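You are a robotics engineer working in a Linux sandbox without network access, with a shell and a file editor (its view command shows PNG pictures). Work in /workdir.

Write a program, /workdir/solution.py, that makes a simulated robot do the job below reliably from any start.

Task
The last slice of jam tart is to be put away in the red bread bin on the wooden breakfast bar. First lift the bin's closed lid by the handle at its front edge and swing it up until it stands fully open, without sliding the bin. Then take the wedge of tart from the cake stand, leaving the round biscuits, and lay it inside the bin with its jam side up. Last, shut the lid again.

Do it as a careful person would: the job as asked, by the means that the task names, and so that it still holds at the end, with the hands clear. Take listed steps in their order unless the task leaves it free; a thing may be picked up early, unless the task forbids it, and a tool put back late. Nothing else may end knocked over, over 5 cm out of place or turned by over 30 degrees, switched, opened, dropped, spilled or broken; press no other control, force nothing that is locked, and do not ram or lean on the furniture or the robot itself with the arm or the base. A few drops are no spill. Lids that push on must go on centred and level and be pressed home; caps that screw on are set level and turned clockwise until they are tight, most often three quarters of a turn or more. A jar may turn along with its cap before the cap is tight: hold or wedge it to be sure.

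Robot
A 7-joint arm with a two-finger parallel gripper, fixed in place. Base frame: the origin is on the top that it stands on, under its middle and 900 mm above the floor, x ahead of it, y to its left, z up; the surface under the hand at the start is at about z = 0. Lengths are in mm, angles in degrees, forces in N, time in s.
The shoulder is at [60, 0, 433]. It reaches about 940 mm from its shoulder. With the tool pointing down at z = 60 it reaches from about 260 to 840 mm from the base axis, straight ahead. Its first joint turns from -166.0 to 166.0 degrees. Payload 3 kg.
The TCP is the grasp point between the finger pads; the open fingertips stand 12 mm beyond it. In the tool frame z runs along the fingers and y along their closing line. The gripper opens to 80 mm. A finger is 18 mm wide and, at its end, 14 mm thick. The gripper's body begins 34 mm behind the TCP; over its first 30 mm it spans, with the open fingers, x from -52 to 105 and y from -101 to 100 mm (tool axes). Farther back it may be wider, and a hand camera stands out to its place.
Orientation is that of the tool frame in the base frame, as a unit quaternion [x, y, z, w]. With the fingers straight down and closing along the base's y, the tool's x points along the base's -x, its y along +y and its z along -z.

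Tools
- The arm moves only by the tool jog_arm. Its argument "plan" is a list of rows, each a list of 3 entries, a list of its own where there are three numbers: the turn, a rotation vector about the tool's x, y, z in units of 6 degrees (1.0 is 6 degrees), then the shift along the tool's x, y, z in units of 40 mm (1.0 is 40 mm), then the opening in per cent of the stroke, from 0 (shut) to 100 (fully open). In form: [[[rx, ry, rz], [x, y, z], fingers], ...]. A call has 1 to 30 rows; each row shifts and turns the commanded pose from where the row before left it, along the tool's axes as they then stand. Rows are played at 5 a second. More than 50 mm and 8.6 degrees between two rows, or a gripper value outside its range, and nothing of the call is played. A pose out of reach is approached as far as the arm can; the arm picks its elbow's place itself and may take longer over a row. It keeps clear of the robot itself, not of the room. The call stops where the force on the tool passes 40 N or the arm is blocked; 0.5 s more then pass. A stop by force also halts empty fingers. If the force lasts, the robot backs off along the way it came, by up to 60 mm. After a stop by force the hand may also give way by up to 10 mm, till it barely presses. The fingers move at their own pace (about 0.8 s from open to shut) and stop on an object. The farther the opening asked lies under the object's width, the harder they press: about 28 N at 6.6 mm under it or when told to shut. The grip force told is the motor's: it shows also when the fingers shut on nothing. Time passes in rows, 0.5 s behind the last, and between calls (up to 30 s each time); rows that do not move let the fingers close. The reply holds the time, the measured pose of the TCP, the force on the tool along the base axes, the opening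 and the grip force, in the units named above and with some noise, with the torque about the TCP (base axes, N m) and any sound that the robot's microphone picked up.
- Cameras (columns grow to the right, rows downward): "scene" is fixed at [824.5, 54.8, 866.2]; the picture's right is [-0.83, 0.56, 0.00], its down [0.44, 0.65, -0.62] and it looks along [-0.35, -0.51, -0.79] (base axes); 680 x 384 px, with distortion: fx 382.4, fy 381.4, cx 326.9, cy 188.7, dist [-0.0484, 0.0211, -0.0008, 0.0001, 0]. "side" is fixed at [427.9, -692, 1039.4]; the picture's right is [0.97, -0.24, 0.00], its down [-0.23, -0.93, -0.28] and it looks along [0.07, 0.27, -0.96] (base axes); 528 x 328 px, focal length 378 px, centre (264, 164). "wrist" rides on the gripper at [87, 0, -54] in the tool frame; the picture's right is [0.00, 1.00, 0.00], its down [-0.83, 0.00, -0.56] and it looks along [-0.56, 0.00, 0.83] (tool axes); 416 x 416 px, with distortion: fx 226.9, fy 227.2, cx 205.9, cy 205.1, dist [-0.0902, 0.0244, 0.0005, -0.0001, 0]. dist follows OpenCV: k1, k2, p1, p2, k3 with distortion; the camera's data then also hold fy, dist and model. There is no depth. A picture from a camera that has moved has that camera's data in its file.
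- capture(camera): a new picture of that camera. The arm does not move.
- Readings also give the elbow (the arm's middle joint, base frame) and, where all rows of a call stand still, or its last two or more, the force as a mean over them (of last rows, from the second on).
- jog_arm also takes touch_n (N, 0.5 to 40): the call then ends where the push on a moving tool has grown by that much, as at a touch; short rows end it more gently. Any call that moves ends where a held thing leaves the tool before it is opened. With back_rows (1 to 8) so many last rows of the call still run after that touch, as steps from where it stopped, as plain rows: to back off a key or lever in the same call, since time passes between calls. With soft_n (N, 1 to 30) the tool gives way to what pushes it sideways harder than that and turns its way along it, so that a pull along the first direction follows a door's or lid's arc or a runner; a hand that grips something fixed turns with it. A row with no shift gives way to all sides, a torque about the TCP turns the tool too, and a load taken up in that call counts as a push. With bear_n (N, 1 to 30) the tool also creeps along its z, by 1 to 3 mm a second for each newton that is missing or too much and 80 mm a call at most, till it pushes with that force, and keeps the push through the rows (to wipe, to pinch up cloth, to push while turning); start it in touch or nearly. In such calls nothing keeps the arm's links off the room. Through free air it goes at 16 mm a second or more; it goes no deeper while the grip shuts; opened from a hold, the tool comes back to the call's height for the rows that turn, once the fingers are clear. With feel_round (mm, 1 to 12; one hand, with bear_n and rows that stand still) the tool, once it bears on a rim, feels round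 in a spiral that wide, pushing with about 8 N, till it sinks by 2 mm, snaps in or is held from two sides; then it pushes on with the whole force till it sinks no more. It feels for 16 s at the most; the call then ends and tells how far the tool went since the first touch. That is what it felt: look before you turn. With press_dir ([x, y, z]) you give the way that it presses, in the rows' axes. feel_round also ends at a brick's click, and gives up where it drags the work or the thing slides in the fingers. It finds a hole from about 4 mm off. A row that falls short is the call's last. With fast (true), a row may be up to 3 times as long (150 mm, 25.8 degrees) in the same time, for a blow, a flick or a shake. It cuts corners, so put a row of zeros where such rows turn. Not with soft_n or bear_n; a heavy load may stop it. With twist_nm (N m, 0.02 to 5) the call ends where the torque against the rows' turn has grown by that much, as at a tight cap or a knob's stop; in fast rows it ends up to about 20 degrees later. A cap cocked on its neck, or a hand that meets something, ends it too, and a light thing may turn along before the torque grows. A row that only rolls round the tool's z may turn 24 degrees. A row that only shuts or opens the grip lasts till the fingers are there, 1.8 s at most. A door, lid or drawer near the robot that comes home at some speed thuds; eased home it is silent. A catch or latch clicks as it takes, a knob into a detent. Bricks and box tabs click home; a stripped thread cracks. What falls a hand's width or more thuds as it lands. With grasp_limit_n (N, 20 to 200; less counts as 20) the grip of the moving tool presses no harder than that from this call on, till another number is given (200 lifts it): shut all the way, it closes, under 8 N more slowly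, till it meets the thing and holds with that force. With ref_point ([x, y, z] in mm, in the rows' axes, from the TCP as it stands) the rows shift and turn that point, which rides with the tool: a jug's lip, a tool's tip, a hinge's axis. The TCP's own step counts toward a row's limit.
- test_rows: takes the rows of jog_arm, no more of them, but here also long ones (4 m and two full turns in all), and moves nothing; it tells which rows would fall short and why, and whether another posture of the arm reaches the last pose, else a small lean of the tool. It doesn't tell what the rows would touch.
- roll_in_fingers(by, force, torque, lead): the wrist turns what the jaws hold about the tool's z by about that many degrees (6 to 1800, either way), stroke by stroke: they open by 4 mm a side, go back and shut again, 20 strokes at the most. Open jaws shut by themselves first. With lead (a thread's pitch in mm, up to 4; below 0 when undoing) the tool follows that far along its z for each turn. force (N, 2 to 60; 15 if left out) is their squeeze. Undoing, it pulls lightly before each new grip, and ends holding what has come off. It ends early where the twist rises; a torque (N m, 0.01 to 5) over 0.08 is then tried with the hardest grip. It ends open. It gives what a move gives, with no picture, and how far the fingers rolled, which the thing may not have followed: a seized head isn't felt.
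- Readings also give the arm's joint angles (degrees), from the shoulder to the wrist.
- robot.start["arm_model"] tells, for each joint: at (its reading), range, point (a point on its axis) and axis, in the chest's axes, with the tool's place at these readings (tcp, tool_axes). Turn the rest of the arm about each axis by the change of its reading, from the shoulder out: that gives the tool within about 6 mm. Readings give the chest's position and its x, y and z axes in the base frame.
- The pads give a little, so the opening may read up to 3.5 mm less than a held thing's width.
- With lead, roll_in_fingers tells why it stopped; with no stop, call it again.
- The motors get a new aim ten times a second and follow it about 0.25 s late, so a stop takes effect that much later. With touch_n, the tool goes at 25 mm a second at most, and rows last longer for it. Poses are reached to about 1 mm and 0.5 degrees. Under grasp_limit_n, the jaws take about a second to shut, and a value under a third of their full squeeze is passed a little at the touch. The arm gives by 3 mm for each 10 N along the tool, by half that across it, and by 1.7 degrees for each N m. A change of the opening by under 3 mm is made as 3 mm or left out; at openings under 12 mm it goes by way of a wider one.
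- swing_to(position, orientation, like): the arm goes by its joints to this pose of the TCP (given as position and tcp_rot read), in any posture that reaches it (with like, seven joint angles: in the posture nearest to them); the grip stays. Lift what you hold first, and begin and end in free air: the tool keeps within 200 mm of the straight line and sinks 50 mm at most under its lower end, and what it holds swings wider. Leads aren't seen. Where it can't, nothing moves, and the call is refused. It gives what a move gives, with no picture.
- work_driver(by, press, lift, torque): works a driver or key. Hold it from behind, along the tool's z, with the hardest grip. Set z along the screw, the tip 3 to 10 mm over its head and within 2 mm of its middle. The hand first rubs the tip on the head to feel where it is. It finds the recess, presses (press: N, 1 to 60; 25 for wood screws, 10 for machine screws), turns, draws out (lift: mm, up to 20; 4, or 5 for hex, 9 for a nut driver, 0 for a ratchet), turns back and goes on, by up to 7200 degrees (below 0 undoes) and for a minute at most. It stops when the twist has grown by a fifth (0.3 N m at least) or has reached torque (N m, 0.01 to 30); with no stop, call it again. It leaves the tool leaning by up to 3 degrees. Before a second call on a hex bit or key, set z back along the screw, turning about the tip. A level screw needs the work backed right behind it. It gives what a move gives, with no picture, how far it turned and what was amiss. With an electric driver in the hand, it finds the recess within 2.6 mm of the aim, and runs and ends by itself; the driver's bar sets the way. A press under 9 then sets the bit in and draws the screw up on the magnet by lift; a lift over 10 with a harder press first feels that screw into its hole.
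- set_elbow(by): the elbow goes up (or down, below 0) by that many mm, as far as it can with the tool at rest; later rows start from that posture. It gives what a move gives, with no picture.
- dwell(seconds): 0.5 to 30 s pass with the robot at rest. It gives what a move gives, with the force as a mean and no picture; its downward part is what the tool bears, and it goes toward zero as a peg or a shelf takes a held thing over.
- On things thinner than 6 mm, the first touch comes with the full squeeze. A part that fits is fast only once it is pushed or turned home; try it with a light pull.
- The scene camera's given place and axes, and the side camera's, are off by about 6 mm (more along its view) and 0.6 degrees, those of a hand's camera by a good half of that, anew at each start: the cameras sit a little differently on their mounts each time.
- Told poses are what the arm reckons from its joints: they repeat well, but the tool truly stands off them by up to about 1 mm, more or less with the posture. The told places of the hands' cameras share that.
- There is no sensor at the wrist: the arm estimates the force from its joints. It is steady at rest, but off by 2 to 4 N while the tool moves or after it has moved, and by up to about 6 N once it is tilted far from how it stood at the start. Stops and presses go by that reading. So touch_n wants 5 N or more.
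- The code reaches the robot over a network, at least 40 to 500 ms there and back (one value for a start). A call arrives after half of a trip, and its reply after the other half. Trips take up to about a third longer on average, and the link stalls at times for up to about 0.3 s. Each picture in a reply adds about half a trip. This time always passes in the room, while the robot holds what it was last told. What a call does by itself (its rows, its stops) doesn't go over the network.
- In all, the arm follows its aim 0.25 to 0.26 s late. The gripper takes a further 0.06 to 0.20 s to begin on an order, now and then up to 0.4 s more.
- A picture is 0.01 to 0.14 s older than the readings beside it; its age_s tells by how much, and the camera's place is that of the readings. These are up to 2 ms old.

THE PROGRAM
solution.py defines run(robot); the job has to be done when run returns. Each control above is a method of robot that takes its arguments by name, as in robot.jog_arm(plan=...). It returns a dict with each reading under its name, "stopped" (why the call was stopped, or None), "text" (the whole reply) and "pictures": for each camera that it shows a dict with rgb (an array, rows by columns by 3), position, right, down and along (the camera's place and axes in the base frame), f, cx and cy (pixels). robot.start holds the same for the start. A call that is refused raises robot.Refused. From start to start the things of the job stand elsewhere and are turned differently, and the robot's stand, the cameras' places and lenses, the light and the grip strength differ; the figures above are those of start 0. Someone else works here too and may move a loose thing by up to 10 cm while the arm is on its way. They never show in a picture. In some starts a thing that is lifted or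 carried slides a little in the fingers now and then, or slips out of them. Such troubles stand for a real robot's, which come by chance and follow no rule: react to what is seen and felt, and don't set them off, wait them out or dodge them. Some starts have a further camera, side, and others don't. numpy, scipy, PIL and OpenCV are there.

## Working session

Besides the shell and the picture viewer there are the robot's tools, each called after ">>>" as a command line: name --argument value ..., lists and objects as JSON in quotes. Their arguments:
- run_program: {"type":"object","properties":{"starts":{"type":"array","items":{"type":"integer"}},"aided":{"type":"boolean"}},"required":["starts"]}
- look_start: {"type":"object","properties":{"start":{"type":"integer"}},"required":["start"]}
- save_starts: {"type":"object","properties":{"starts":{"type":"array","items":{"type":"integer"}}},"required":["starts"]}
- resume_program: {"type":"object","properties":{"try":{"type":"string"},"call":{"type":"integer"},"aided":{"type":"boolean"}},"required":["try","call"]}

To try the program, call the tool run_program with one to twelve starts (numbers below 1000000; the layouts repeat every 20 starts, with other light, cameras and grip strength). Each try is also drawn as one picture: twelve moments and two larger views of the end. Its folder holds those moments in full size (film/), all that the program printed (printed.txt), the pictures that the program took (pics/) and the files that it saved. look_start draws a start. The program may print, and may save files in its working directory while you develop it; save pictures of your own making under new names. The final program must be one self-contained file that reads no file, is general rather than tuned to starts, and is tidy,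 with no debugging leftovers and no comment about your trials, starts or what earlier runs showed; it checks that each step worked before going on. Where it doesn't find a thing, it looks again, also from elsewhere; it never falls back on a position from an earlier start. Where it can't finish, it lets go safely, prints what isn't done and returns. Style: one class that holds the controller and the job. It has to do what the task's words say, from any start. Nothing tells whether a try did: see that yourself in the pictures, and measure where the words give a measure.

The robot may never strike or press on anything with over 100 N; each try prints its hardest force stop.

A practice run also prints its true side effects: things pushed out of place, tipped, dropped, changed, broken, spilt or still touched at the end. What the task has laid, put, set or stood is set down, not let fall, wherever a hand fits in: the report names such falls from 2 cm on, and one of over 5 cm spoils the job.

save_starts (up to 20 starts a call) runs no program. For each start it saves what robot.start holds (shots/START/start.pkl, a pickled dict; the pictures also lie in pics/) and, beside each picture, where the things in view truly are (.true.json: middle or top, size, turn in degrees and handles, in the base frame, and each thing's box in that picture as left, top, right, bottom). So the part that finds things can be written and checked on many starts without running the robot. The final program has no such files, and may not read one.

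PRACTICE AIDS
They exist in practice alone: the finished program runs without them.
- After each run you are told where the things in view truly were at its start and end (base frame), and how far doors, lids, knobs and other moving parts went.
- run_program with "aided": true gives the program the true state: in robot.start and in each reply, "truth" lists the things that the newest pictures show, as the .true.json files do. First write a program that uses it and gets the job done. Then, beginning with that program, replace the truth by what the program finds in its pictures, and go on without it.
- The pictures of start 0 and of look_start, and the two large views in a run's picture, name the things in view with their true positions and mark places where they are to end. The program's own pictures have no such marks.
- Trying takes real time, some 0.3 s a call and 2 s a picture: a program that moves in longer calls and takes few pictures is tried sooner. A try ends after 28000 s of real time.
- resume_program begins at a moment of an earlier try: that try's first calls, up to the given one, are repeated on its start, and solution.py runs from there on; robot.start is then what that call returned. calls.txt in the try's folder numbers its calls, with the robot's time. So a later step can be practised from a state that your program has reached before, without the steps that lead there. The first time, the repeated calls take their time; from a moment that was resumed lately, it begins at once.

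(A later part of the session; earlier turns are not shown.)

```bash
cd /workdir; python3 dev/summ.py 019
```

```text
== 019_start0 
  maxF 6.6 bin# 8 ['[ 2.2 -1.4  0.   1. ]'] hold (-1, 54, 48, 12, 25) grip 1.0 12 [117. 105. 245. 120.] hold (1, 54, 56, 12, 0)
   63 pinch True W 41.9 asked 39.1 hand [ 0.3  0.1 14.9] [39.1] 39.6/1.9 39.2/1.0 39.2/1.4 39.2/1.7 39.2/1.3 39.2/1.7
   65 #11 held (([-0. ,  0.7,  5.5]), ([0.8, 0.7, 0.4])) 39.2/0.3 tilt 0
   79 #14 held (([-4.9,  0.3,  1.3]), ([0.1, 2. , 0.4])) 39.2/1.7 tilt 1
   86 #15 tart True sh 0.53 d [-3.9  3.1  0.  -0. ] err [-5.2  0.9  0.  -0.3]
== 019_start1 
  maxF 6.5 bin# 8 ['[-0.7 -2.1  0.   0.7]'] hold (1, 49, 48, 12, 0) grip 1.0 12 [ 82.  85. 245. 120.] grip 1.0 12 [ 81.  85. 245. 120.] hold (1, 49, 48, 12, 0)
   68 pinch True W 41.4 asked 38.6 hand [-1.7 -1.1 14.9] [38.6] 38.5/2.3 38.3/0.5 38.3/1.4 38.3/1.3 38.3/0.5 38.3/0.5
   70 #11 held (([ 7.8,  1.1, -1.3]), ([-0. ,  5.6, -0.9])) 38.3/0.8 tilt 18
   77 #12 held LOST 37.8/0.1 tilt 0
   83 #13 tart True sh 0.51 d [ 414.2   70.     0.  -170.5] err [ -39.2  255.5  -80.  -131.7]
   83 NO OPTION put_tart
   88 #14 tart False
   94 #15 tart True sh 0.79 d [165.9 199.5  80.  131.4] err [-0.6 -1.1  0.  -0.3]
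   116 pinch True W 41.3 asked 38.5 hand [-1.3 -0.6 15.1] [38.5] 37.6/1.9 37.6/1.8 37.6/1.7 37.6/1.7 37.6/0.9 37.6/1.4
   124 #20 held (([-4.5, -2.9,  0.9]), ([-1.3, 23.3, -6.2])) 37.6/1.1 tilt 0
   129 #21 held (([3.5, 3.2, 0.9]), ([  1.2, -23.8,   5.9])) 37.6/1.4 tilt 0
   140 #23 tart True sh 0.73 d [-5.  -1.5  0.  -1.9] err [-6.9 -1.8  0.  -1. ]
== 019_start2 
  maxF 7.2 bin# 8 ['[ 0.2  2.8  0.  -0.2]'] hold (-1, 54, 56, 12, 0) grip -1.0 32 [ 29. 105. 245. 120.] grip -1.0 32 [ 30. 105. 245. 120.] grip -1.0 32 [ 60.  85. 245. 120.] grip 1.0 12 [ 87.  85. 245. 120.] grip 1.0 12 [ 87.  85. 245. 120.] hold (-1, 49, 48, 12, 0)
   69 pinch True W 41.7 asked 37.9 hand [-5.3  0.  16.7] [38.9] 39.3/0.7 38.9/0.4 38.9/0.5 38.9/1.1 38.9/0.4 38.9/0.3 [42.2] 41.8/0.0 [37.9] 38.6/1.4 38.2/0.2 38.2/1.1 38.2/1.0 38.2/0.9 38.2/0.9
   71 #11 held (([  1.9,   0.5, -19.7]), ([ 0.5, -2.3, -0. ])) 37.9/0.0 tilt 0
   77 #12 tart True sh 0.84 d [ 4.2  1.1  0.  -0. ] err [ 0.2 -0.4  0.   0.1]
   91 pinch True W 39.5 asked 36.7 hand [-8.4  0.1 16.3] [36.7] 32.0/9.6 37.1/0.8 37.1/0.3 37.1/0.3 37.1/0.7 37.1/1.1
   93 #16 held (([ -0.5,  -0.1, -20.6]), ([ 0.3, -1.7,  0. ])) 36.7/0.1 tilt 0
   104 #19 tart True sh 0.86 d [-21.5 -22.8   0.    2.4] err [ 0.1 -0.4  0.   0.4]
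   128 pinch True W 38.2 asked 35.4 hand [-5.7 -0.2 14.7] [35.4] 35.5/2.0 35.2/1.3 35.2/1.2 35.2/1.5 35.2/1.5 35.2/1.5
   131 #24 held (([-3.6, -1.5,  2.2]), ([ 0.4, 22.4, -0.8])) 35.0/1.0 tilt 23
   160 pinch True W 39.7 asked 35.9 hand [-2.   0.2 15.3] [36.9] 37.1/6.4 37.2/0.8 37.4/1.3 37.4/0.5 37.4/0.9 37.4/0.7 [40.2] 40.5/0.1 [35.9] 32.1/11.8 36.0/14.3 36.6/1.7 36.6/2.2 36.6/1.9 36.6/2.1
   166 #30 held (([ 3.1,  0. , -1. ]), ([-0.1, -0.2,  0.3])) 36.6/1.7 tilt 0
   174 #32 held (([-4.3, -0.2,  1.5]), ([-1. ,  1. ,  0.1])) 36.6/1.8 tilt 0
   180 #33 tart True sh 0.65 d [-8.2 -1.7  0.  -1.6] err [-9.2 -2.1  0.  -1.1]
== 019_start3 Not done: lay the tart in the bin, shut the lid (the tart could not be carried over).
  maxF 7.1 bin# 4 ['[ 3.6 -0.4  0.   0.3]'] hold (1, 54, 56, 12, 0) grip -1.0 -12 [-90.  85. 245. 120.] grip -1.0 -12 [-89.  85. 245. 120.] grip -1.0 -12 [-89.  85. 245. 120.] grip -1.0 -12 [-89.  85. 245. 120.] grip -1.0 -12 [-89.  85. 245. 120.] grip -1.0 -12 [-90.  85. 245. 120.]
   51 #9 tart True sh 0.5 d [-25.4 -18.4   0.    0.3] err [-3.3 -0.2  0.   0.9]
   66 #13 tart True sh 0.58 d [-2.1  0.3  0.  -1.1] err [-5.1  0.4  0.  -0.2]
   85 pinch True W 41.8 asked 38.0 hand [-0.1  0.2 15.9] [39.0] 39.1/0.2 39.2/0.6 39.1/0.7 39.1/0.3 39.1/0.5 39.1/0.7 [42.3] 42.1/0.0 [38.0] 38.4/1.4 38.4/0.9 38.4/1.0 38.4/0.6 38.4/0.7 38.4/0.9
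   86    stop: stopped in row 6: the held thing left the tool; th F [ 0.3  0.9 -0.3]
   87 #14 held LOST 38.1/0.0 tilt 0
   95 #15 tart True sh 0.61 d [6.2 1.1 0.  0.6] err [-1.9  0.5  2.   0.4]
   98 #16 tart False
   105 #17 tart True sh 0.54 d [ 3.6 -0.6  0.  -0.1] err [ 1.8 -0.1  2.   0.3]
   109 #18 tart False
   115 #19 tart True sh 0.56 d [0.8 0.9 0.  0.2] err [2.6 0.8 2.  0.6]
   119 #20 tart False
   126 #21 tart True sh 0.55 d [-0.4 -0.3  0.   0.1] err [2.2 0.5 2.  0.6]
== 019_start4 
  maxF 5.0 bin# 8 ['[ 1.8 -1.2  0.  -0. ]'] hold (1, 49, 48, 0, 0) grip -1.0 -12 [-100.   85.  245.  120.] hold (1, 49, 48, 12, 0)
   69 pinch True W 41.8 asked 39.0 hand [ 1.  -0.2 14.9] [39.0] 39.3/1.7 38.9/0.6 38.9/0.5 38.9/1.0 38.9/1.2 38.9/1.3
   72 #11 held (([-2.7,  0.7,  1. ]), ([ 0.2, -0.4,  0.1])) 38.9/0.8 tilt 1
   94 #15 tart True sh 0.5 d [-2.2  0.1  0.   2. ] err [-6.8  0.5  0.   1.1]
== 019_start5 
  maxF 6.2 bin# 8 ['[ 2.2 -2.5  0.  -0.2]'] hold (1, 49, 48, 0, 0) grip -1.0 -12 [-100.   85.  245.  120.] grip -1.0 -12 [-99.  85. 245. 120.] grip -1.0 -12 [-100.   85.  245.  120.] hold (1, 49, 48, 0, 0)
   52 #9 tart True sh 0.64 d [-19.2 -23.    0.   -0.4] err [-2.7  0.2  0.   0.3]
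   84 pinch True W 41.5 asked 37.7 hand [-0.8  1.2 15.1] [38.7] 32.2/12.3 38.7/0.5 38.7/0.7 38.7/0.4 38.7/0.0 38.7/1.1 [42.0] 41.7/0.1 [37.7] 38.0/1.3 38.0/0.9 38.0/1.2 38.0/1.3 38.0/1.1 38.0/1.0
   86    stop: stopped in row 6: the held thing left the tool; th F [-1.8 -1.5 -1. ]
   87 #14 held LOST 37.7/0.1 tilt 0
   96 #15 tart True sh 0.66 d [ 1.1 -8.4  0.   1.6] err [-2.  -0.6  4.   1. ]
   100 #16 tart True sh 0.56 d [1.7 0.3 0.  1.4] err [-0.4 -0.3  4.   2.4]
   113 pinch True W 41.3 asked 38.5 hand [ 3.4  0.8 19.2] [38.5] 38.7/0.1 34.3/19.9 38.7/1.2 38.6/1.2 38.6/0.5 38.6/0.5
   115 #19 held (([-8.7, -0. , -6.3]), ([-0.4, -0.3,  0.2])) 38.6/0.7 tilt 0
   138 #23 tart True sh 0.61 d [15.9  3.5  0.  -1.2] err [9.6 2.2 4.  0.6]
== 019_start7 Not done: lay the tart in the bin, shut the lid (the tart could not be carried over).
  maxF 3.4 bin# 4 ['[3.8 0.9 0.  0.1]'] hold (1, 54, 56, 0, 0) grip -1.0 -12 [-100.   85.  245.  120.] grip -1.0 -12 [-100.   85.  245.  120.] grip -1.0 -12 [-101.   85.  245.  120.] grip -1.0 -12 [-101.   85.  245.  120.] grip -1.0 -12 [-102.   85.  245.  120.] grip -1.0 -12 [-102.   85.  245.  120.]
   71 pinch True W 41.9 asked 38.1 hand [-2.1  0.4 14. ] [39.1] 39.0/0.8 39.0/0.8 39.0/1.1 39.0/0.5 39.0/0.1 39.0/0.7 [42.4] 42.0/0.0 [38.1] 38.1/0.9 38.1/0.6 38.1/0.9 38.1/0.2 38.1/0.9 38.1/1.0
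   74 #11 held LOST 37.8/0.1 tilt 0
   82 #12 tart True sh 0.71 d [ 5.4 -5.8  0.   0.5] err [-1.4  0.2  2.   0.5]
   85 #13 tart True sh 0.54 d [ 0.3  0.3  0.  -0.9] err [-1.1  0.5  2.  -0.4]
   99 pinch True W 41.1 asked 38.3 hand [ 6.2 -1.2 16.6] [38.3] 39.0/3.4 38.7/2.5 38.7/2.5 38.7/2.5 38.7/2.6 38.7/2.4
   101 #16 held LOST 38.7/2.5 tilt 0
   112 #18 tart True sh 0.49 d [-2.4  0.4  0.  -0.8] err [0.1 0.1 2.  0. ]
   126 pinch True W 41.3 asked 38.5 hand [ 5.9 -2.1 17.7] [38.5] 39.0/4.8 38.4/2.3 38.4/2.5 38.4/2.6 38.4/2.8 38.4/2.8
   128 #21 held LOST 38.4/2.7 tilt 0
   138 #23 tart True sh 0.5 d [-2.8  0.6  0.  -0.8] err [-0.7  0.7  2.  -0.5]
   141 #24 tart True sh 0.55 d [-0.4 -0.5  0.  -0.4] err [-1.1  0.2  2.  -0.9]
   153 pinch True W 41.4 asked 38.6 hand [ 5.8 -1.  16.5] [38.6] 39.3/3.3 39.0/2.3 39.0/2.4 39.0/1.9 39.0/2.3 39.0/1.5
   154 #26 held LOST 39.0/2.5 tilt 0
   165 #28 tart True sh 0.52 d [-2.8  0.8  0.  -0.7] err [-0.3  0.6  2.  -0.1]
   167 #29 tart True sh 0.55 d [ 1.8 -0.5  0.   0.1] err [ 1.5  0.   2.  -0. ]
   169 #30 tart True sh 0.53 d [ 0.1  0.1  0.  -0.4] err [ 1.5  0.2  2.  -0.4]
   180 pinch True W 41.5 asked 38.7 hand [ 5.  -1.4 16.9] [38.7] 39.3/1.7 39.3/1.7 39.3/1.8 39.3/1.6 39.3/1.8 39.3/1.7
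   182 #31 held LOST 39.3/1.9 tilt 0
   192 #33 tart True sh 0.51 d [-2.5  0.4  0.  -0.6] err [ 0.2  0.3  2.  -0.8]
   195 #34 tart True sh 0.57 d [ 1.7 -0.6  0.   0. ] err [ 1.9 -0.3  2.  -0.8]
   206 pinch True W 41.8 asked 39.0 hand [ 4.2 -1.1 16.9] [39.0] 39.6/2.3 39.6/1.3 39.6/1.2 39.6/1.6 39.6/1.8 39.6/0.9
   208 #36 held LOST 39.6/1.8 tilt 0
== 019_start9 Not done: shut the lid (the lid is not shut over the tart).
  maxF 6.9 bin# 15 ['[0.2 3.2 0.  0.3]'] hold (1, 54, 56, 12, 0) grip -1.0 -12 [-97.  85. 245. 120.] hold (1, 49, 48, 0, 0) hold (1, 54, 56, 0, 0) grip -1.0 -12 [  0.  85. 245. 120.] hold (1, 54, 56, 0, 0)
   64 pinch True W 42.0 asked 39.2 hand [ 2.9 -0.6 15.8] [39.2] 39.6/1.7 39.4/1.2 39.4/0.2 39.4/1.6 39.4/0.9 39.4/0.4
   67 #11 held (([-2.7,  0.3,  0.4]), ([ 0.8, -0.7,  0.1])) 39.4/1.0 tilt 0
   130 #19 tart True sh 0.49 d  err [-238.4  431.   -30.   -67. ]
   171 #23 tart False
   176 #24 tart True sh 0.7 d [486.3  48.3  30.   65.2] err [-4.   2.1  0.  -1.8]
   198 pinch True W 41.2 asked 38.4 hand [-0.1  2.2 15. ] [38.4] 38.2/6.5 38.9/1.6 38.4/1.1 38.4/1.2 38.4/0.7 38.4/0.5
   257 #36 tart True sh 0.56 d  err [-236.5  430.2  -30.   -66.5]
== 019_start10 
  maxF 5.8 bin# 8 ['[2.6 1.7 0.  0.1]'] hold (1, 54, 56, 0, 0) grip 1.0 12 [ 80.  85. 245. 120.] hold (1, 49, 48, 0, 0)
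   74 pinch True W 41.2 asked 38.4 hand [-2.2  0.2 14.5] [38.4] 38.8/2.1 38.6/0.1 38.6/0.7 38.6/1.0 38.6/0.6 38.6/1.1
   76 #11 held (([-0.9,  0.4,  4.8]), ([1.1, 1.3, 0.4])) 38.6/0.8 tilt 0
   82 #12 held (([ 4.5, -0.2, -1.4]), ([-0.9, -0.8, -0.2])) 38.6/1.1 tilt 1
   91    stop: stopped in row 15: the held thing left the tool; t F [-1.5  0.4  0.7]
   92 #14 held (([-4. ,  1.8,  0.4]), ([-0.3, 20.5, -2. ])) 38.3/0.1 tilt 0
   100 #15 tart True sh 0.53 d [-2.3 -4.6  0.  -0.7] err [-8.1 -2.5  0.  -1.8]
```

```bash
cd /workdir && ls && wc -l src/*.py && cat src/a_head.py
```

```text
build.sh
dev
pics
runs
shots
solution.py
src
start0
  325 src/a2_see.py
  259 src/a_head.py
  120 src/b_ctl.py
  163 src/c_plan.py
  148 src/d_look.py
  185 src/e_job.py
    4 src/y_run.py
   79 src/z_dev.py
 1283 total
"""Put the slice of jam tart away in the bread bin: open the lid, lay the tart in, shut the lid.

Lengths are in mm, forces in N; angles are in degrees except for joint vectors (radians).
"""
import itertools

import cv2
import numpy as np
from scipy import ndimage
from scipy.spatial import ConvexHull
from scipy.spatial.transform import Rotation

UP = np.array([0.0, 0.0, 1.0])

# The bin. Its own frame: origin under the middle of the hinge at z = 0, x out through the front,
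# y along the hinge, z up. The lid's angle is 0 when shut.
BAR_Z = 20.0
HINGE_Z = 30.0
BIN_RADIUS = 175.5
BIN_BACK = -87.0
BIN_HALF = 190.0
BIN_INNER_HALF = 179.0
LID_RADIUS = 169.2
HANDLE_RADIUS = 205.5
HANDLE_ANGLE = 12.0
HANDLE_HALF = 55.0
LETTERS_ANGLE = 33.5
LID_OPEN = 78.0

# The cake stand and the tart. The tart's own frame: origin in the middle of its length on its
# underside, x from the tip to the crust, z up.
STAND_RADIUS = 150.0
GOLD_RING = 142.5
GREEN_RING = 96.0
STAND_Z = 100.0
TART_OUTLINE = np.array([[-54.0, 0, 0], [50, 28.5, 0], [54, 0, 0], [50, -28.5, 0]])
TART_TOP = 15.5
BALANCE = 11.0              # the slice hangs level when it is pinched at this x
SQUASH = 2.8                # how far under its width the fingers shut on it
# Ways to grip it: (cost, flip, lean), see tart_grip.
TART_GRIPS = [(1, 1, 0), (0, 1, 12), (1, -1, 0), (1, -1, 12), (0.5, -1, -12), (1, 1, -12), (3, -1, 32), (3, 1, -32)]

# The gripper, in the tool frame; a finger's y counts from its pad's face.
PAD_HALF = 9.0
TIP_LENGTH = 12.0
HANDLE_OPENING = 24.0
PAD_EDGES = np.array([[(8.3, 3.5, 12), (8.3, 8.3, 12)], [(8.3, 9.3, 11), (8.3, 9.3, -2.4)],
                      [(6.8, 7.9, -3.4), (-6.8, 7.9, -3.4)], [(-8.3, 6.9, -3.4), (-8.3, 3, -3.4)]])
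FINGER_PARTS = [np.array(list(itertools.product((-9, 9), (-0.5, 14), (-4, 12)))),
                np.array([(x, y, z) for x in (-10, 10) for y, z in ((7, -3), (17, -3), (9, -36), (34, -36), (34, -24))])]
PALM_EDGE = (18.0, 0, -34)
# Shifts of the hand's camera on its mount that are tried, in its own axes.
MOUNT_SHIFTS = np.array(list(itertools.product(range(-14, 15), range(-14, 15), range(-18, 19, 3))), float)
FAINT_EDGE = 0.02

# The arm as balls: (joints that carry it, joint point that it hangs from, offset at zero angles, radius).
ARM_BALLS = [(3, 3, (0, 55, 0), 60), (4, 3, (0, -55, 0), 60), (4, 3, (-82, 0, 70), 60),
             (5, 4, (0, 0, -240), 58), (5, 4, (0, 40, -170), 52), (5, 4, (0, 80, -90), 40),
             (5, 4, (0, 80, 0), 52), (5, 4, (0, 20, 0), 52), (6, 4, (-44, 0, 0), 50),
             (6, 4, (-88, 0, -30), 47), (6, 4, (-88, 0, 0), 48), (6, 4, (-88, 0, 30), 47),
             (6, 4, (-88, 0, 55), 46), (6, 4, (-88, 0, 80), 46)]
# The hand as balls in the tool frame: x, y, z, radius.
HAND_BALLS = np.array(
    [(x, y, -42, 8) for x in (-13, 13) for y in np.linspace(-93, 93, 9)]
    + [(x, y, z, 8) for x in (-24, 24) for y in (-94, -47, 0, 47, 94) for z in (-66, -92)]
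    + [(x, y, -135, 12) for x in (-26, 26) for y in (-88, 88)]
    + [(-40, 0, -57, 17), (-40, 0, -80, 17), (94, 0, -63, 22), (60, 0, -88, 10)], float)
CLUTTER_Z = 310.0           # things on the counter stay under this height
BAR_CLUTTER_Z = 200.0       # those on the bar, past the stand, under this one
LAMP_Z = 870.0              # lamps hang over this one
# The robot's own stand: the plate as a box, the camera pole as a place and a radius.
ROBOT_PLATE = np.array([[-205.0, -135, 0], [155, 220, 100]])
ROBOT_POLE = (np.array([-168.0, 165]), 30.0)


# ---------------------------------------------------------------- poses

def turn(axis, degrees):
    return Rotation.from_rotvec(np.radians(degrees) * np.asarray(axis, float)).as_matrix()


def pose(position, axes=np.eye(3)):
    matrix = np.eye(4)
    matrix[:3, :3], matrix[:3, 3] = axes, position
    return matrix


def flat_pose(x, y, z, yaw):
    return pose((x, y, z), turn(UP, yaw))


def yaw_of(frame):
    return np.degrees(np.arctan2(frame[1, 0], frame[0, 0]))


def wrap(degrees):
    return (degrees + 180.0) % 360.0 - 180.0


def apply(frame, points):
    return np.asarray(points, float) @ frame[:3, :3].T + frame[:3, 3]


def local(frame, points):
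    return (np.asarray(points, float) - frame[:3, 3]) @ frame[:3, :3]


def shifted(frame, by):
    return pose(frame[:3, 3] + by, frame[:3, :3])


def backed(frame, by):
    return shifted(frame, -by * frame[:3, 2])


def between(a, b, count):
    """`count` poses in even steps from a (left out) to b."""
    spin = Rotation.from_matrix(a[:3, :3].T @ b[:3, :3]).as_rotvec()
    shares = np.arange(1, count + 1)[:, None] / count
    steps = np.tile(np.eye(4), (count, 1, 1))
    steps[:, :3, :3] = a[:3, :3] @ Rotation.from_rotvec(shares * spin).as_matrix()
    steps[:, :3, 3] = a[:3, 3] + shares * (b[:3, 3] - a[:3, 3])
    return list(steps)


def apart(a, b):
    """Distance and angle between two poses."""
    cosine = (np.trace(a[:3, :3].T @ b[:3, :3]) - 1) / 2
    return np.linalg.norm(a[:3, 3] - b[:3, 3]), np.degrees(np.arccos(np.clip(cosine, -1, 1)))


def handle_point(lid, along=0.0):
    angle = np.radians(HANDLE_ANGLE + lid)
    return np.array([HANDLE_RADIUS * np.cos(angle), along, HINGE_Z + HANDLE_RADIUS * np.sin(angle)])


def handle_grip(hold, lid):
    """The tool's pose on the handle, in the bin's frame. A hold is: the side that the camera is on,
    the tool's slope with the lid shut and open, its slant along the bar and its place on the bar."""
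    side, slope_shut, slope_open, slant, along = hold
    slope = slope_shut + (slope_open - slope_shut) * lid / LID_OPEN
    level = np.array([[0, 0, -1], [side, 0, 0], [0, -side, 0]], float)
    axes = turn((0, -1, 0), slope) @ level @ turn((0, 1, 0), slant)
    return backed(pose(handle_point(lid, along), axes), 2.0)


def tart_grip(flip, lean, pinch):
    """The tool's pose on the tart, in the tart's frame, with the pads' edges at x = `pinch`. The camera
    is at the tip's end unless `flip` is -1; a positive lean points the fingers toward the crust."""
    axes = turn((0, -1, 0), lean) @ np.diag([-flip, flip, -1.0])
    cos, sin = np.cos(np.radians(lean)), np.sin(np.radians(lean))
    height = 1.5 + TIP_LENGTH * cos + PAD_HALF * abs(sin)
    return pose((pinch - PAD_HALF / cos - (height - 7.0) * sin / cos, 0, height), axes)


def tart_width(x):
    return 35.5 + 0.536 * x


# ---------------------------------------------------------------- the arm's kinematics, for many postures at once

def arm_chain(model, chest):
    """The joints' points and axes and the tool's pose at zero angles, and the joints' ranges."""
    axes = np.array(model["axis"], float)
    given = dict(points=np.array(model["point"]) + chest, axes=axes / np.linalg.norm(axes, axis=1)[:, None],
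                 tool=pose(np.array(model["tcp"]) + chest, np.array(model["tool_axes"]).T))
    tool, points, axes, _ = forward(given, -np.radians([model["at"]]))
    return dict(points=points[0], axes=axes[0], tool=tool[0], limits=np.radians(model["range"]).T)


def forward(chain, q):
    """Tool poses, joint points, joint axes and link motions for the postures q."""
    link = np.tile(np.eye(4), (len(q), 1, 1))
    links, points, axes = [link], [], []
    for point, axis, angle in zip(chain["points"], chain["axes"], q.T):
        points.append(link[:, :3, :3] @ point + link[:, :3, 3])
        axes.append(link[:, :3, :3] @ axis)
        twist = np.zeros((4, 4))
        twist[:3, :3] = np.cross(np.eye(3), axis)
        twist[:3, 3] = np.cross(point, axis)
        angle = angle[:, None, None]
        link = link @ (np.eye(4) + np.sin(angle) * twist + (1 - np.cos(angle)) * (twist @ twist))
        links.append(link)
    return link @ chain["tool"], np.stack(points, 1), np.stack(axes, 1), links


def inverse(chain, q, goals, rounds):
    """Damped least-norm steps from q to the goals. Returns the postures and how far they miss."""
    lever = 300.0
    for left in range(rounds, -1, -1):
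        tool, points, axes, _ = forward(chain, q)
        spin = Rotation.from_matrix(goals[:, :3, :3] @ tool[:, :3, :3].transpose(0, 2, 1)).as_rotvec()
        error = np.hstack([(goals[:, :3, 3] - tool[:, :3, 3]) / lever, spin])
        if not left:
            return q, lever * np.linalg.norm(error, axis=1)
        columns = np.concatenate([np.cross(axes, tool[:, None, :3, 3] - points) / lever, axes], axis=2)
        normal = columns.transpose(0, 2, 1) @ columns + 0.002 * np.eye(6)
        step = (columns @ np.linalg.solve(normal, error[:, :, None]))[:, :, 0]
        step /= np.maximum(1.0, np.abs(step).max(axis=1, keepdims=True) / 0.5)
        q = np.clip(q + step, *chain["limits"])


def arm_balls(chain, links):
    centres = [links[carried][:, :3, :3] @ (chain["points"][joint] + offset) + links[carried][:, :3, 3]
               for carried, joint, offset, _ in ARM_BALLS]
    return np.stack(centres, 1), np.array([ball[3] for ball in ARM_BALLS], float)


def carried(frames, points):
    """Points that ride with each of the frames."""
    return np.einsum("...ij,mj->...mi", frames[..., :3, :3], points) + frames[..., None, :3, 3]


# ---------------------------------------------------------------- distances to the things around

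def outside(*excess):
    """Signed distance to a solid, from the amounts by which a point lies beyond each of its bounds."""
    excess = np.stack(np.broadcast_arrays(*excess))
    return np.linalg.norm(np.maximum(excess, 0), axis=0) + np.minimum(excess.max(axis=0), 0)


def rod_distance(points, a, b):
    along = b - a
    share = np.clip(((points - a) * along).sum(-1) / (along * along).sum(-1), 0, 1)
    return np.linalg.norm(points - a - share[..., None] * along, axis=-1)


def bin_distance(points, hollow):
    """Distance to the bin, in its frame: as a solid, or as walls with the lid and handle up."""
    x, y, height = points[..., 0], np.abs(points[..., 1]), points[..., 2] - HINGE_Z
    rim = np.hypot(np.maximum(x, 0), np.maximum(height, 0)) - BIN_RADIUS
    solid = outside(rim, BIN_BACK - x, y - BIN_HALF)
    if not hollow:
        return solid
    roof = outside(x - 38, y - BIN_HALF, BIN_BACK - x, 160 - height, height - BIN_RADIUS)
    handle = outside(np.abs(x) - 5, y - HANDLE_HALF - 5, 160 - height, height - HANDLE_RADIUS - 5)
    walls = np.maximum(solid, np.minimum(BIN_INNER_HALF - y, x - BIN_BACK - 10))
    return np.minimum(walls, np.minimum(roof, handle))


def stand_distance(points, stand, top):
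    return outside(np.linalg.norm(points[..., :2] - stand[:2], axis=-1) - STAND_RADIUS, points[..., 2] - top)


def robot_distance(points, chain):
    """Distance to the robot's plate, pole and column."""
    low, high = ROBOT_PLATE
    shoulder = chain["points"][0]
    plate = outside(*np.moveaxis(np.maximum(low - points, points - high), -1, 0))
    pole = np.linalg.norm(points[..., :2] - ROBOT_POLE[0], axis=-1) - ROBOT_POLE[1]
    girth = np.interp(points[..., 2], (100, 240, 340, 400), (100, 70, 75, 125))
    column = rod_distance(points, shoulder * (1, 1, 0), shoulder - 60 * UP) - girth
    return np.minimum(plate, np.minimum(pole, column))


def shortfall(room, wanted):
    """A cost that is 0 with the wanted room and grows steeply as the room runs out."""
    lack = np.clip(1 - room / wanted, 0, None)
    return 10 * lack ** 2 + 1000 * (room < 0.1 * wanted)
```

```bash
cd /workdir && cat src/a2_see.py
```

```text
# ---------------------------------------------------------------- pictures

def view_of(picture):
    """A picture without its distortion, with the camera's lens and given pose."""
    lens = np.array([[picture["f"], 0, picture["cx"]], [0, picture.get("fy", picture["f"]), picture["cy"]], [0, 0, 1]])
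    rgb = cv2.undistort(np.asarray(picture["rgb"], np.float32), lens, np.array(picture.get("dist", [0] * 5), float))
    axes = Rotation.from_matrix(np.array([picture[name] for name in ("right", "down", "along")]).T).as_matrix()
    red, green, blue = np.moveaxis(cv2.GaussianBlur(rgb, (0, 0), 0.6), -1, 0)
    return dict(lens=lens, eye=pose(picture["position"], axes), clear=np.ones(red.shape, np.uint8),
                light=(red + green + blue) / 765,
                red=(red - 2 * green + blue) / (red + 60),
                pastry=(np.minimum(green, red) - blue) / (green + 40))


def pixels(view, points):
    """Where points in the camera's axes show."""
    return (points @ view["lens"][:2].T) / np.maximum(points[..., 2:], 1e-3)


def rays(view, spots):
    return np.concatenate([spots, np.ones_like(spots[..., :1])], axis=-1) @ np.linalg.inv(view["lens"]).T


def sample(image, spots):
    """The image's values at the spots; 0 outside it."""
    return ndimage.map_coordinates(image, [spots[..., 1], spots[..., 0]], order=1)


def nudge(six):
    """A pose from a shift and a rotation vector in degrees."""
    return pose(six[:3], Rotation.from_rotvec(six[3:], degrees=True).as_matrix())


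def along_edges(edges, spacing):
    """Points along straight edges, short of their ends, and the edges' directions there."""
    starts, ends = edges[:, 0], edges[:, 1]
    lengths = np.linalg.norm(ends - starts, axis=1)
    counts = np.ceil(lengths / spacing).astype(int)
    which = np.repeat(np.arange(len(starts)), counts)
    shares = (np.concatenate([np.arange(count) for count in counts]) + 0.5) / counts[which]
    return starts[which] + shares[:, None] * (ends - starts)[which], ((ends - starts) / lengths[:, None])[which]


def across(view, seen, points, directions):
    """Where edge points of a thing at the pose `seen` show, and the unit steps to the edges' left."""
    spots = pixels(view, apply(seen, points))
    ahead = pixels(view, apply(seen, points + 0.1 * directions)) - spots
    return spots, ahead[:, ::-1] * (1, -1) / (np.linalg.norm(ahead, axis=1, keepdims=True) + 1e-12)


def find_edges(image, spots, normals, reach):
    """Looks along each normal for the image's steepest rise. Returns how far off and how steep it is."""
    steps = np.arange(-reach - 1, reach + 1.01, 0.5)
    lines = spots[:, None] + steps[:, None] * normals[:, None]
    aside = normals[:, None, ::-1] * (1, -1)
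    profile = np.mean([sample(image, lines + shift * aside) for shift in (-1, 0, 1)], axis=0)
    rise = (profile[:, 4:] - profile[:, :-4]) / 2
    peaks = rise[:, 1:-1] * (rise[:, 1:-1] >= np.maximum(rise[:, :-2], rise[:, 2:]))
    best = np.argmax(peaks * (1 - 0.4 * (steps[3:-3] / reach) ** 2), axis=1)
    before, peak, after = np.take_along_axis(rise, best[:, None] + (0, 1, 2), axis=1).T
    refined = np.clip(0.25 * (after - before) / np.maximum(2 * peak - before - after, 1e-6), -0.25, 0.25)
    return steps[3:-3][best] + refined, peaks[np.arange(len(best)), best]


def fit_edges(views, channel, edges, seen, spread, reaches):
    """Fits a thing's edges to the views. `seen(values, view)` is its pose in the camera's axes, and
    `edges(view, pose)` gives its edge points and directions, with the channel higher on their left.
    The values start from 0 and are expected within `spread`.
    Returns the values and the share of the edge points that were found where they then lie."""
    values, share = np.zeros(len(spread)), 0.0
    for reach in reaches:
        found = []
        for view in views:
            points, directions = edges(view, seen(values, view))
            spots, normals = across(view, seen(values, view), points, directions)
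            off, steep = find_edges(view[channel], spots, normals, reach)
            found.append((view, points, normals, spots + off[:, None] * normals, steep))

        def misses(trial):
            return np.concatenate([((pixels(view, apply(seen(trial, view), points)) - spots) * normals).sum(-1)
                                   for view, points, normals, spots, _ in found])

        steep = np.concatenate([entry[-1] for entry in found])
        if len(steep) < 20:
            return values, 0.0
        trust = np.clip(steep / FAINT_EDGE - 0.5, 0, 1)
        slopes = np.stack([misses(values + step) - misses(values) for step in 0.01 * np.diag(spread)], 1) / 0.01
        for width in np.geomspace(reach, max(reach / 5, 0.6), 5):
            miss = misses(values)
            weighted = slopes.T * trust / (1 + (miss / width) ** 2) ** 2
            values = values - spread * np.linalg.solve(weighted @ slopes + np.eye(len(spread)),
                                                       weighted @ miss + values / spread)
        share = np.mean((np.abs(misses(values)) < 0.6 * reach) & (steep > FAINT_EDGE))
    return values, share


# ---------------------------------------------------------------- models made of convex solids

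def solid(points, shade):
    """A convex solid that shows with `shade` (1 or 0) in the channel that its thing is fitted in."""
    points = np.asarray(points, float)
    hull = ConvexHull(points)
    own, other = np.repeat(hull.equations, 3, axis=0), hull.equations[hull.neighbors.ravel()]
    ends = hull.simplices[:, [[1, 2], [0, 2], [0, 1]]].reshape(-1, 2)
    return dict(planes=np.unique(hull.equations.round(6), axis=0), edges=points[ends], own=own, other=other,
                shade=shade)


def prism(profile, axis, low, high, shade):
    return solid([np.insert(np.array(point, float), axis, level) for point in profile for level in (low, high)], shade)


def cast(model, eye, ways):
    """How many times its way each ray goes till it meets the model, and the shade there (0 if it misses)."""
    nearest, shade = np.full(len(ways), np.inf), np.zeros(len(ways))
    for part in model:
        rate = ways @ part["planes"][:, :3].T
        reach = -(part["planes"] @ np.append(eye, 1)) / np.where(rate == 0, 1e-9, rate)
        enter, leave = np.where(rate < 0, reach, 0).max(axis=1), np.where(rate < 0, np.inf, reach).min(axis=1)
        hit = (enter < leave) & (enter < nearest)
        nearest[hit], shade[hit] = enter[hit], part["shade"]
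    return nearest, shade


def shades(model, view, seen, spots):
    return cast(model, local(seen, (0, 0, 0)), rays(view, spots) @ seen[:3, :3])[1]


def outline(model, spacing, view, seen):
    """Points on the model's edges where its shade changes in the view, with the higher shade to their left."""
    eye = local(seen, (0, 0, 0))
    edges = np.vstack([part["edges"][(part["own"] @ np.append(eye, 1) > 0) & (part["other"] @ np.append(eye, 1) <= 0)]
                       for part in model])
    points, directions = along_edges(edges, spacing)
    spots, normals = across(view, seen, points, directions)
    keep = (sample(view["clear"], spots) > 0) & (cast(model, eye, points - eye)[0] > 0.99)
    points, directions, spots, normals = points[keep], directions[keep], spots[keep], normals[keep]
    near, far = [shades(model, view, seen, spots + gap * normals) - shades(model, view, seen, spots - gap * normals)
                 for gap in (0.1, 1.5)]
    keep = (near != 0) & (near == far)
    return points[keep], (directions * near[:, None])[keep]


def fit_model(views, channel, models, spacing, guess, spread, reaches):
    """The pose near the guess at which the model for each view fits best, and the share of its edges found."""
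    model_in = {id(view): model for view, model in zip(views, models)}
    values, share = fit_edges(views, channel, lambda view, seen: outline(model_in[id(view)], spacing, view, seen),
                              lambda values, view: np.linalg.inv(view["eye"]) @ guess @ nudge(values),
                              np.array(spread, float), reaches)
    return guess @ nudge(values), share


def ground_plan(view, channel, centre, half, cell):
    """A channel redrawn from above on the level of `centre`: the map (NaN where unseen) and its cells' places."""
    steps = np.arange(-half, half + cell / 2, cell)
    places = centre + np.stack([*np.meshgrid(steps, steps), np.zeros((len(steps), len(steps)))], axis=-1)
    spots = pixels(view, local(view["eye"], places))
    return np.where(sample(view["clear"], spots) > 0, sample(view[channel], spots), np.nan), places


def on_level(view, spot, z):
    """The place at height z that shows at a spot."""
    way = view["eye"][:3, :3] @ rays(view, np.asarray(spot, float))
    return view["eye"][:3, 3] + way * (z - view["eye"][2, 3]) / min(way[2], -1e-3)


# ---------------------------------------------------------------- the hand in its own camera

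def pad_edges(gap):
    """Points and directions on the borders of both dark pads, in the tool frame."""
    edges = PAD_EDGES + (0, gap / 2, 0)
    return along_edges(np.vstack([edges, edges[:, ::-1] * (1, -1, 1)]), 1.2)


def mask_hand(view, seen, gap):
    """Marks what the hand, at the pose `seen` in the camera's axes, hides in the view."""
    for part, side in itertools.product(FINGER_PARTS, (1, -1)):
        corners = pixels(view, apply(seen, (part + (0, gap / 2, 0)) * (1, side, 1)))
        cv2.fillConvexPoly(view["clear"], cv2.convexHull(corners.round().astype(np.int32)), 0)
    view["clear"][int(pixels(view, apply(seen, PALM_EDGE))[1]):] = 0
    view["clear"] = cv2.erode(view["clear"], np.ones((5, 5)), borderValue=0)


# ---------------------------------------------------------------- finding the bin

def arc(radius, first, last, count):
    angles = np.radians(np.linspace(first, last, count))
    return list(zip(radius * np.cos(angles), HINGE_Z + radius * np.sin(angles)))


def bin_model(lid):
    """The bin's red sheets and black side walls. The shiny handle only hides what is behind it."""
    back, top = BIN_BACK + 0.6, HINGE_Z + BIN_RADIUS
    wall = arc(BIN_RADIUS, 0, 90, 13) + [(BIN_BACK, top), (BIN_BACK, BAR_Z), (BIN_RADIUS, BAR_Z)]
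    sheets = [itertools.product((back, LID_RADIUS - 2), (BAR_Z + 1, HINGE_Z)),
              itertools.product((back, back + 4), (HINGE_Z, top - 2.3)),
              itertools.product((back, 0), (top - 5, top - 2.3)),
              arc(LID_RADIUS, lid - 1.5, 90, 3 + int((90 - lid) / 7)) + arc(LID_RADIUS - 3, lid - 1.5, 90, 2)]
    middle = HANDLE_ANGLE + lid
    handle = arc(LID_RADIUS, middle - 2.5, middle + 2.5, 2) + arc(HANDLE_RADIUS + 7, middle - 2, middle + 2, 2)
    return ([prism(wall, 1, side * BIN_INNER_HALF, side * BIN_HALF, 0) for side in (1, -1)]
            + [prism(sheet, 1, -BIN_INNER_HALF, BIN_INNER_HALF, 1) for sheet in sheets]
            + [prism(handle, 1, -HANDLE_HALF - 3, HANDLE_HALF + 3, np.nan)])


def upright(frame, z):
    return flat_pose(frame[0, 3], frame[1, 3], z, yaw_of(frame))


def red_patches(view):
    """The red patches of about the bin's size within the arm's reach, each as a mask and a place."""
    for darkest in (0.22, 0.1):
        red = ((view["red"] > 0.25) & (view["light"] > darkest)).astype(np.uint8)
        _, labels, stats, middles = cv2.connectedComponentsWithStats(
            cv2.morphologyEx(red, cv2.MORPH_CLOSE, np.ones((5, 5))))
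        for label in 1 + np.argsort(-stats[1:, cv2.CC_STAT_AREA])[:3]:
            middle = on_level(view, middles[label], 140.0)
            size = np.sqrt(stats[label, cv2.CC_STAT_AREA]) * local(view["eye"], middle)[2] / view["lens"][0, 0]
            if 150 < size < 500 and np.hypot(*middle[:2]) < 1200:
                yield (labels == label).astype(np.float32), middle


def spot_bin(view, lid):
    """Looks anywhere in a view for the bin, with its front to the robot. Returns (share of edges found, pose)."""
    model, best = bin_model(lid), (0.0, None)
    for mask, middle in red_patches(view):
        patch = dict(view, red=cv2.GaussianBlur(mask, (0, 0), 1.5))
        for yaw in np.degrees(np.arctan2(-middle[1], -middle[0])) + np.arange(-60, 61, 20):
            guess = flat_pose(*middle[:2], 0, yaw) @ pose((-60, 0, 0))
            guess, _ = fit_model([patch], "red", [model], 20, guess, (80, 80, 0.1, 0.01, 0.01, 20), (40, 30, 20, 10))
            guess, share = fit_model([view], "red", [model], 12, guess, (20, 20, 4, 0.3, 0.3, 5), (6, 4, 2))
            if share > best[0] and local(guess, (0, 0, 0))[0] > BIN_RADIUS:
                best = (share, upright(guess, 0))
        if best[0] > 0.9:
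            break
    return best


def lid_angle(view, frame, expected):
    """The lid's angle, from where its handle and lettering break the red; None if they don't show."""
    angles = np.arange(-3, LID_OPEN + 3.1, 0.5)

    def dip(radius, angle, clear_of, along):
        turns = np.radians(angles[:, None] + angle + clear_of * np.array([-1, -0.4, -0.2, 0, 0.2, 0.4, 1]))[..., None]
        points = np.broadcast_arrays(radius * np.cos(turns), along, HINGE_Z + radius * np.sin(turns))
        spots = pixels(view, local(view["eye"], apply(frame, np.stack(points, axis=-1))))
        red, clear = sample(view["red"], spots), sample(view["clear"], spots).min(axis=1)
        return np.clip(((np.minimum(red[:, 0], red[:, -1]) - red[:, 1:-1].mean(axis=1)) * clear).mean(axis=1), 0, None)

    def mark(radius, angle, clear_of, half):
        beside = np.outer((1, -1), np.linspace(half + 20, half + 45, 10)).ravel()
        return dip(radius, angle, clear_of, np.linspace(-half, half, 40)) - dip(radius, angle, clear_of, beside)

    score = (mark(HANDLE_RADIUS, HANDLE_ANGLE, 3.0, 42)
             + mark(LID_RADIUS, LETTERS_ANGLE, 6.0, 29) * (angles + LETTERS_ANGLE < 85))
    score[np.abs(angles - expected) < 5] *= 1.5
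    return float(np.clip(angles[score.argmax()], 0, LID_OPEN)) if score.max() > 0.12 else None


# ---------------------------------------------------------------- finding the stand and the tart

def spot_stand(view, centre, half):
    """Looks around `centre` for the white plate with a green and a gold ring.
    Returns (share of the rings found, its middle)."""
    cell = 3.0
    colour, places = ground_plan(view, "pastry", np.array([*centre[:2], STAND_Z]), half + STAND_RADIUS, cell)
    margin, score = int(STAND_RADIUS / cell), 0.0
    size = len(colour) - 2 * margin
    for angle in np.radians(np.arange(0, 360, 10)):
        offsets = np.outer([GREEN_RING - 9, GREEN_RING, GREEN_RING + 9, GOLD_RING - 12, GOLD_RING],
                           (np.sin(angle), np.cos(angle)))
        inner, green, outer, brim, gold = [colour[row:row + size, column:column + size]
                                           for row, column in margin + np.round(offsets / cell).astype(int)]
        rings = np.minimum((green - np.maximum(inner, outer)) / 0.05, (gold - np.maximum(brim, outer)) / 0.1)
        score = score + np.clip(np.nan_to_num(rings), 0, 1) / 36
    row, column = np.unravel_index(score.argmax(), score.shape)
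    return score[row, column], places[margin + row, margin + column]


def tart_model():
    """The slice's pastry (base, lattice and crust) and its jam."""
    def rod(a, b, profile):
        side = np.cross(np.append(np.subtract(b, a), 0), UP)
        return solid([np.append(end, z) + sign * width / 2 * side / np.linalg.norm(side)
                      for end in (a, b) for width, z in profile for sign in (1, -1)], 1)

    base = [(x, sign * y, z) for inset, z in ((1.7, 0), (0, 2.5), (0, 12.5), (1.7, 15))
            for x, y in ((inset - 53.2, 2.9 - inset / 2), (42.7 - inset, 28.5 - inset)) for sign in (1, -1)]
    strip, crust = ((7.8, TART_TOP), (8, 16.3), (5.2, 19.5)), ((8, 9), (13, 15.1), (6.6, 20.6))
    return [solid(base, 1), prism([(-51.7, 0.9), (37.4, 20.9), (37.4, -20.9)], 2, 15, TART_TOP, 0),
            rod((-35.2, 5.1), (39.2, 19.1), strip), rod((-4.2, -9.6), (11.6, 12.6), strip),
            rod((46.2, -23.8), (51, 4.8), crust), rod((51, 3.2), (43.1, 25.1), crust)]


TART_MODEL = tart_model()


def tart_guesses(view, z, half):
    """The likeliest poses of a tart that lies jam up at about height z in the view."""
    cell = 2.0
    centre = on_level(view, view["lens"][:2, 2], z + TART_TOP)
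    colour, places = ground_plan(view, "pastry", centre, half, cell)
    if not np.isfinite(colour).any():
        return []
    colour = np.nan_to_num(colour, nan=np.nanmedian(colour)).astype(np.float32)
    steps = np.arange(-68, 68.1, cell)
    grid = np.stack([*np.meshgrid(steps, steps), np.full((len(steps), len(steps)), TART_TOP)], axis=-1)
    reach, pastry = [image.reshape(grid.shape[:2])
                     for image in cast(TART_MODEL, 1e4 * UP, grid.reshape(-1, 3) - 1e4 * UP)]
    body = np.isfinite(reach)
    jam, margin = body & (pastry == 0), ndimage.binary_dilation(body, iterations=3) & ~body
    pattern = (pastry / pastry.sum() - 0.7 * jam / jam.sum() - 0.3 * margin / margin.sum()).astype(np.float32)
    yaws = np.arange(0, 360, 7.5)
    scores = np.stack([cv2.filter2D(colour, -1, ndimage.rotate(pattern, -yaw, reshape=False, order=1)) for yaw in yaws])
    peaks = np.argwhere(scores == ndimage.maximum_filter(scores, (5, 9, 9), mode=("wrap", "nearest", "nearest")))
    peaks = peaks[np.argsort(-scores[tuple(peaks.T)])[:4]]
    return [flat_pose(*places[row, column, :2], z, yaws[k]) for k, row, column in peaks]


def fit_tart(view, guess, spread):
    """The tart's pose near a guess, and the share of its edges that were found."""
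    closeness = max(1.0, 0.7 * view["lens"][0, 0] / apart(view["eye"], guess)[0])
    return fit_model([view], "pastry", [TART_MODEL], 2.5, guess, spread, closeness * np.array([8, 5, 3, 2]))
```

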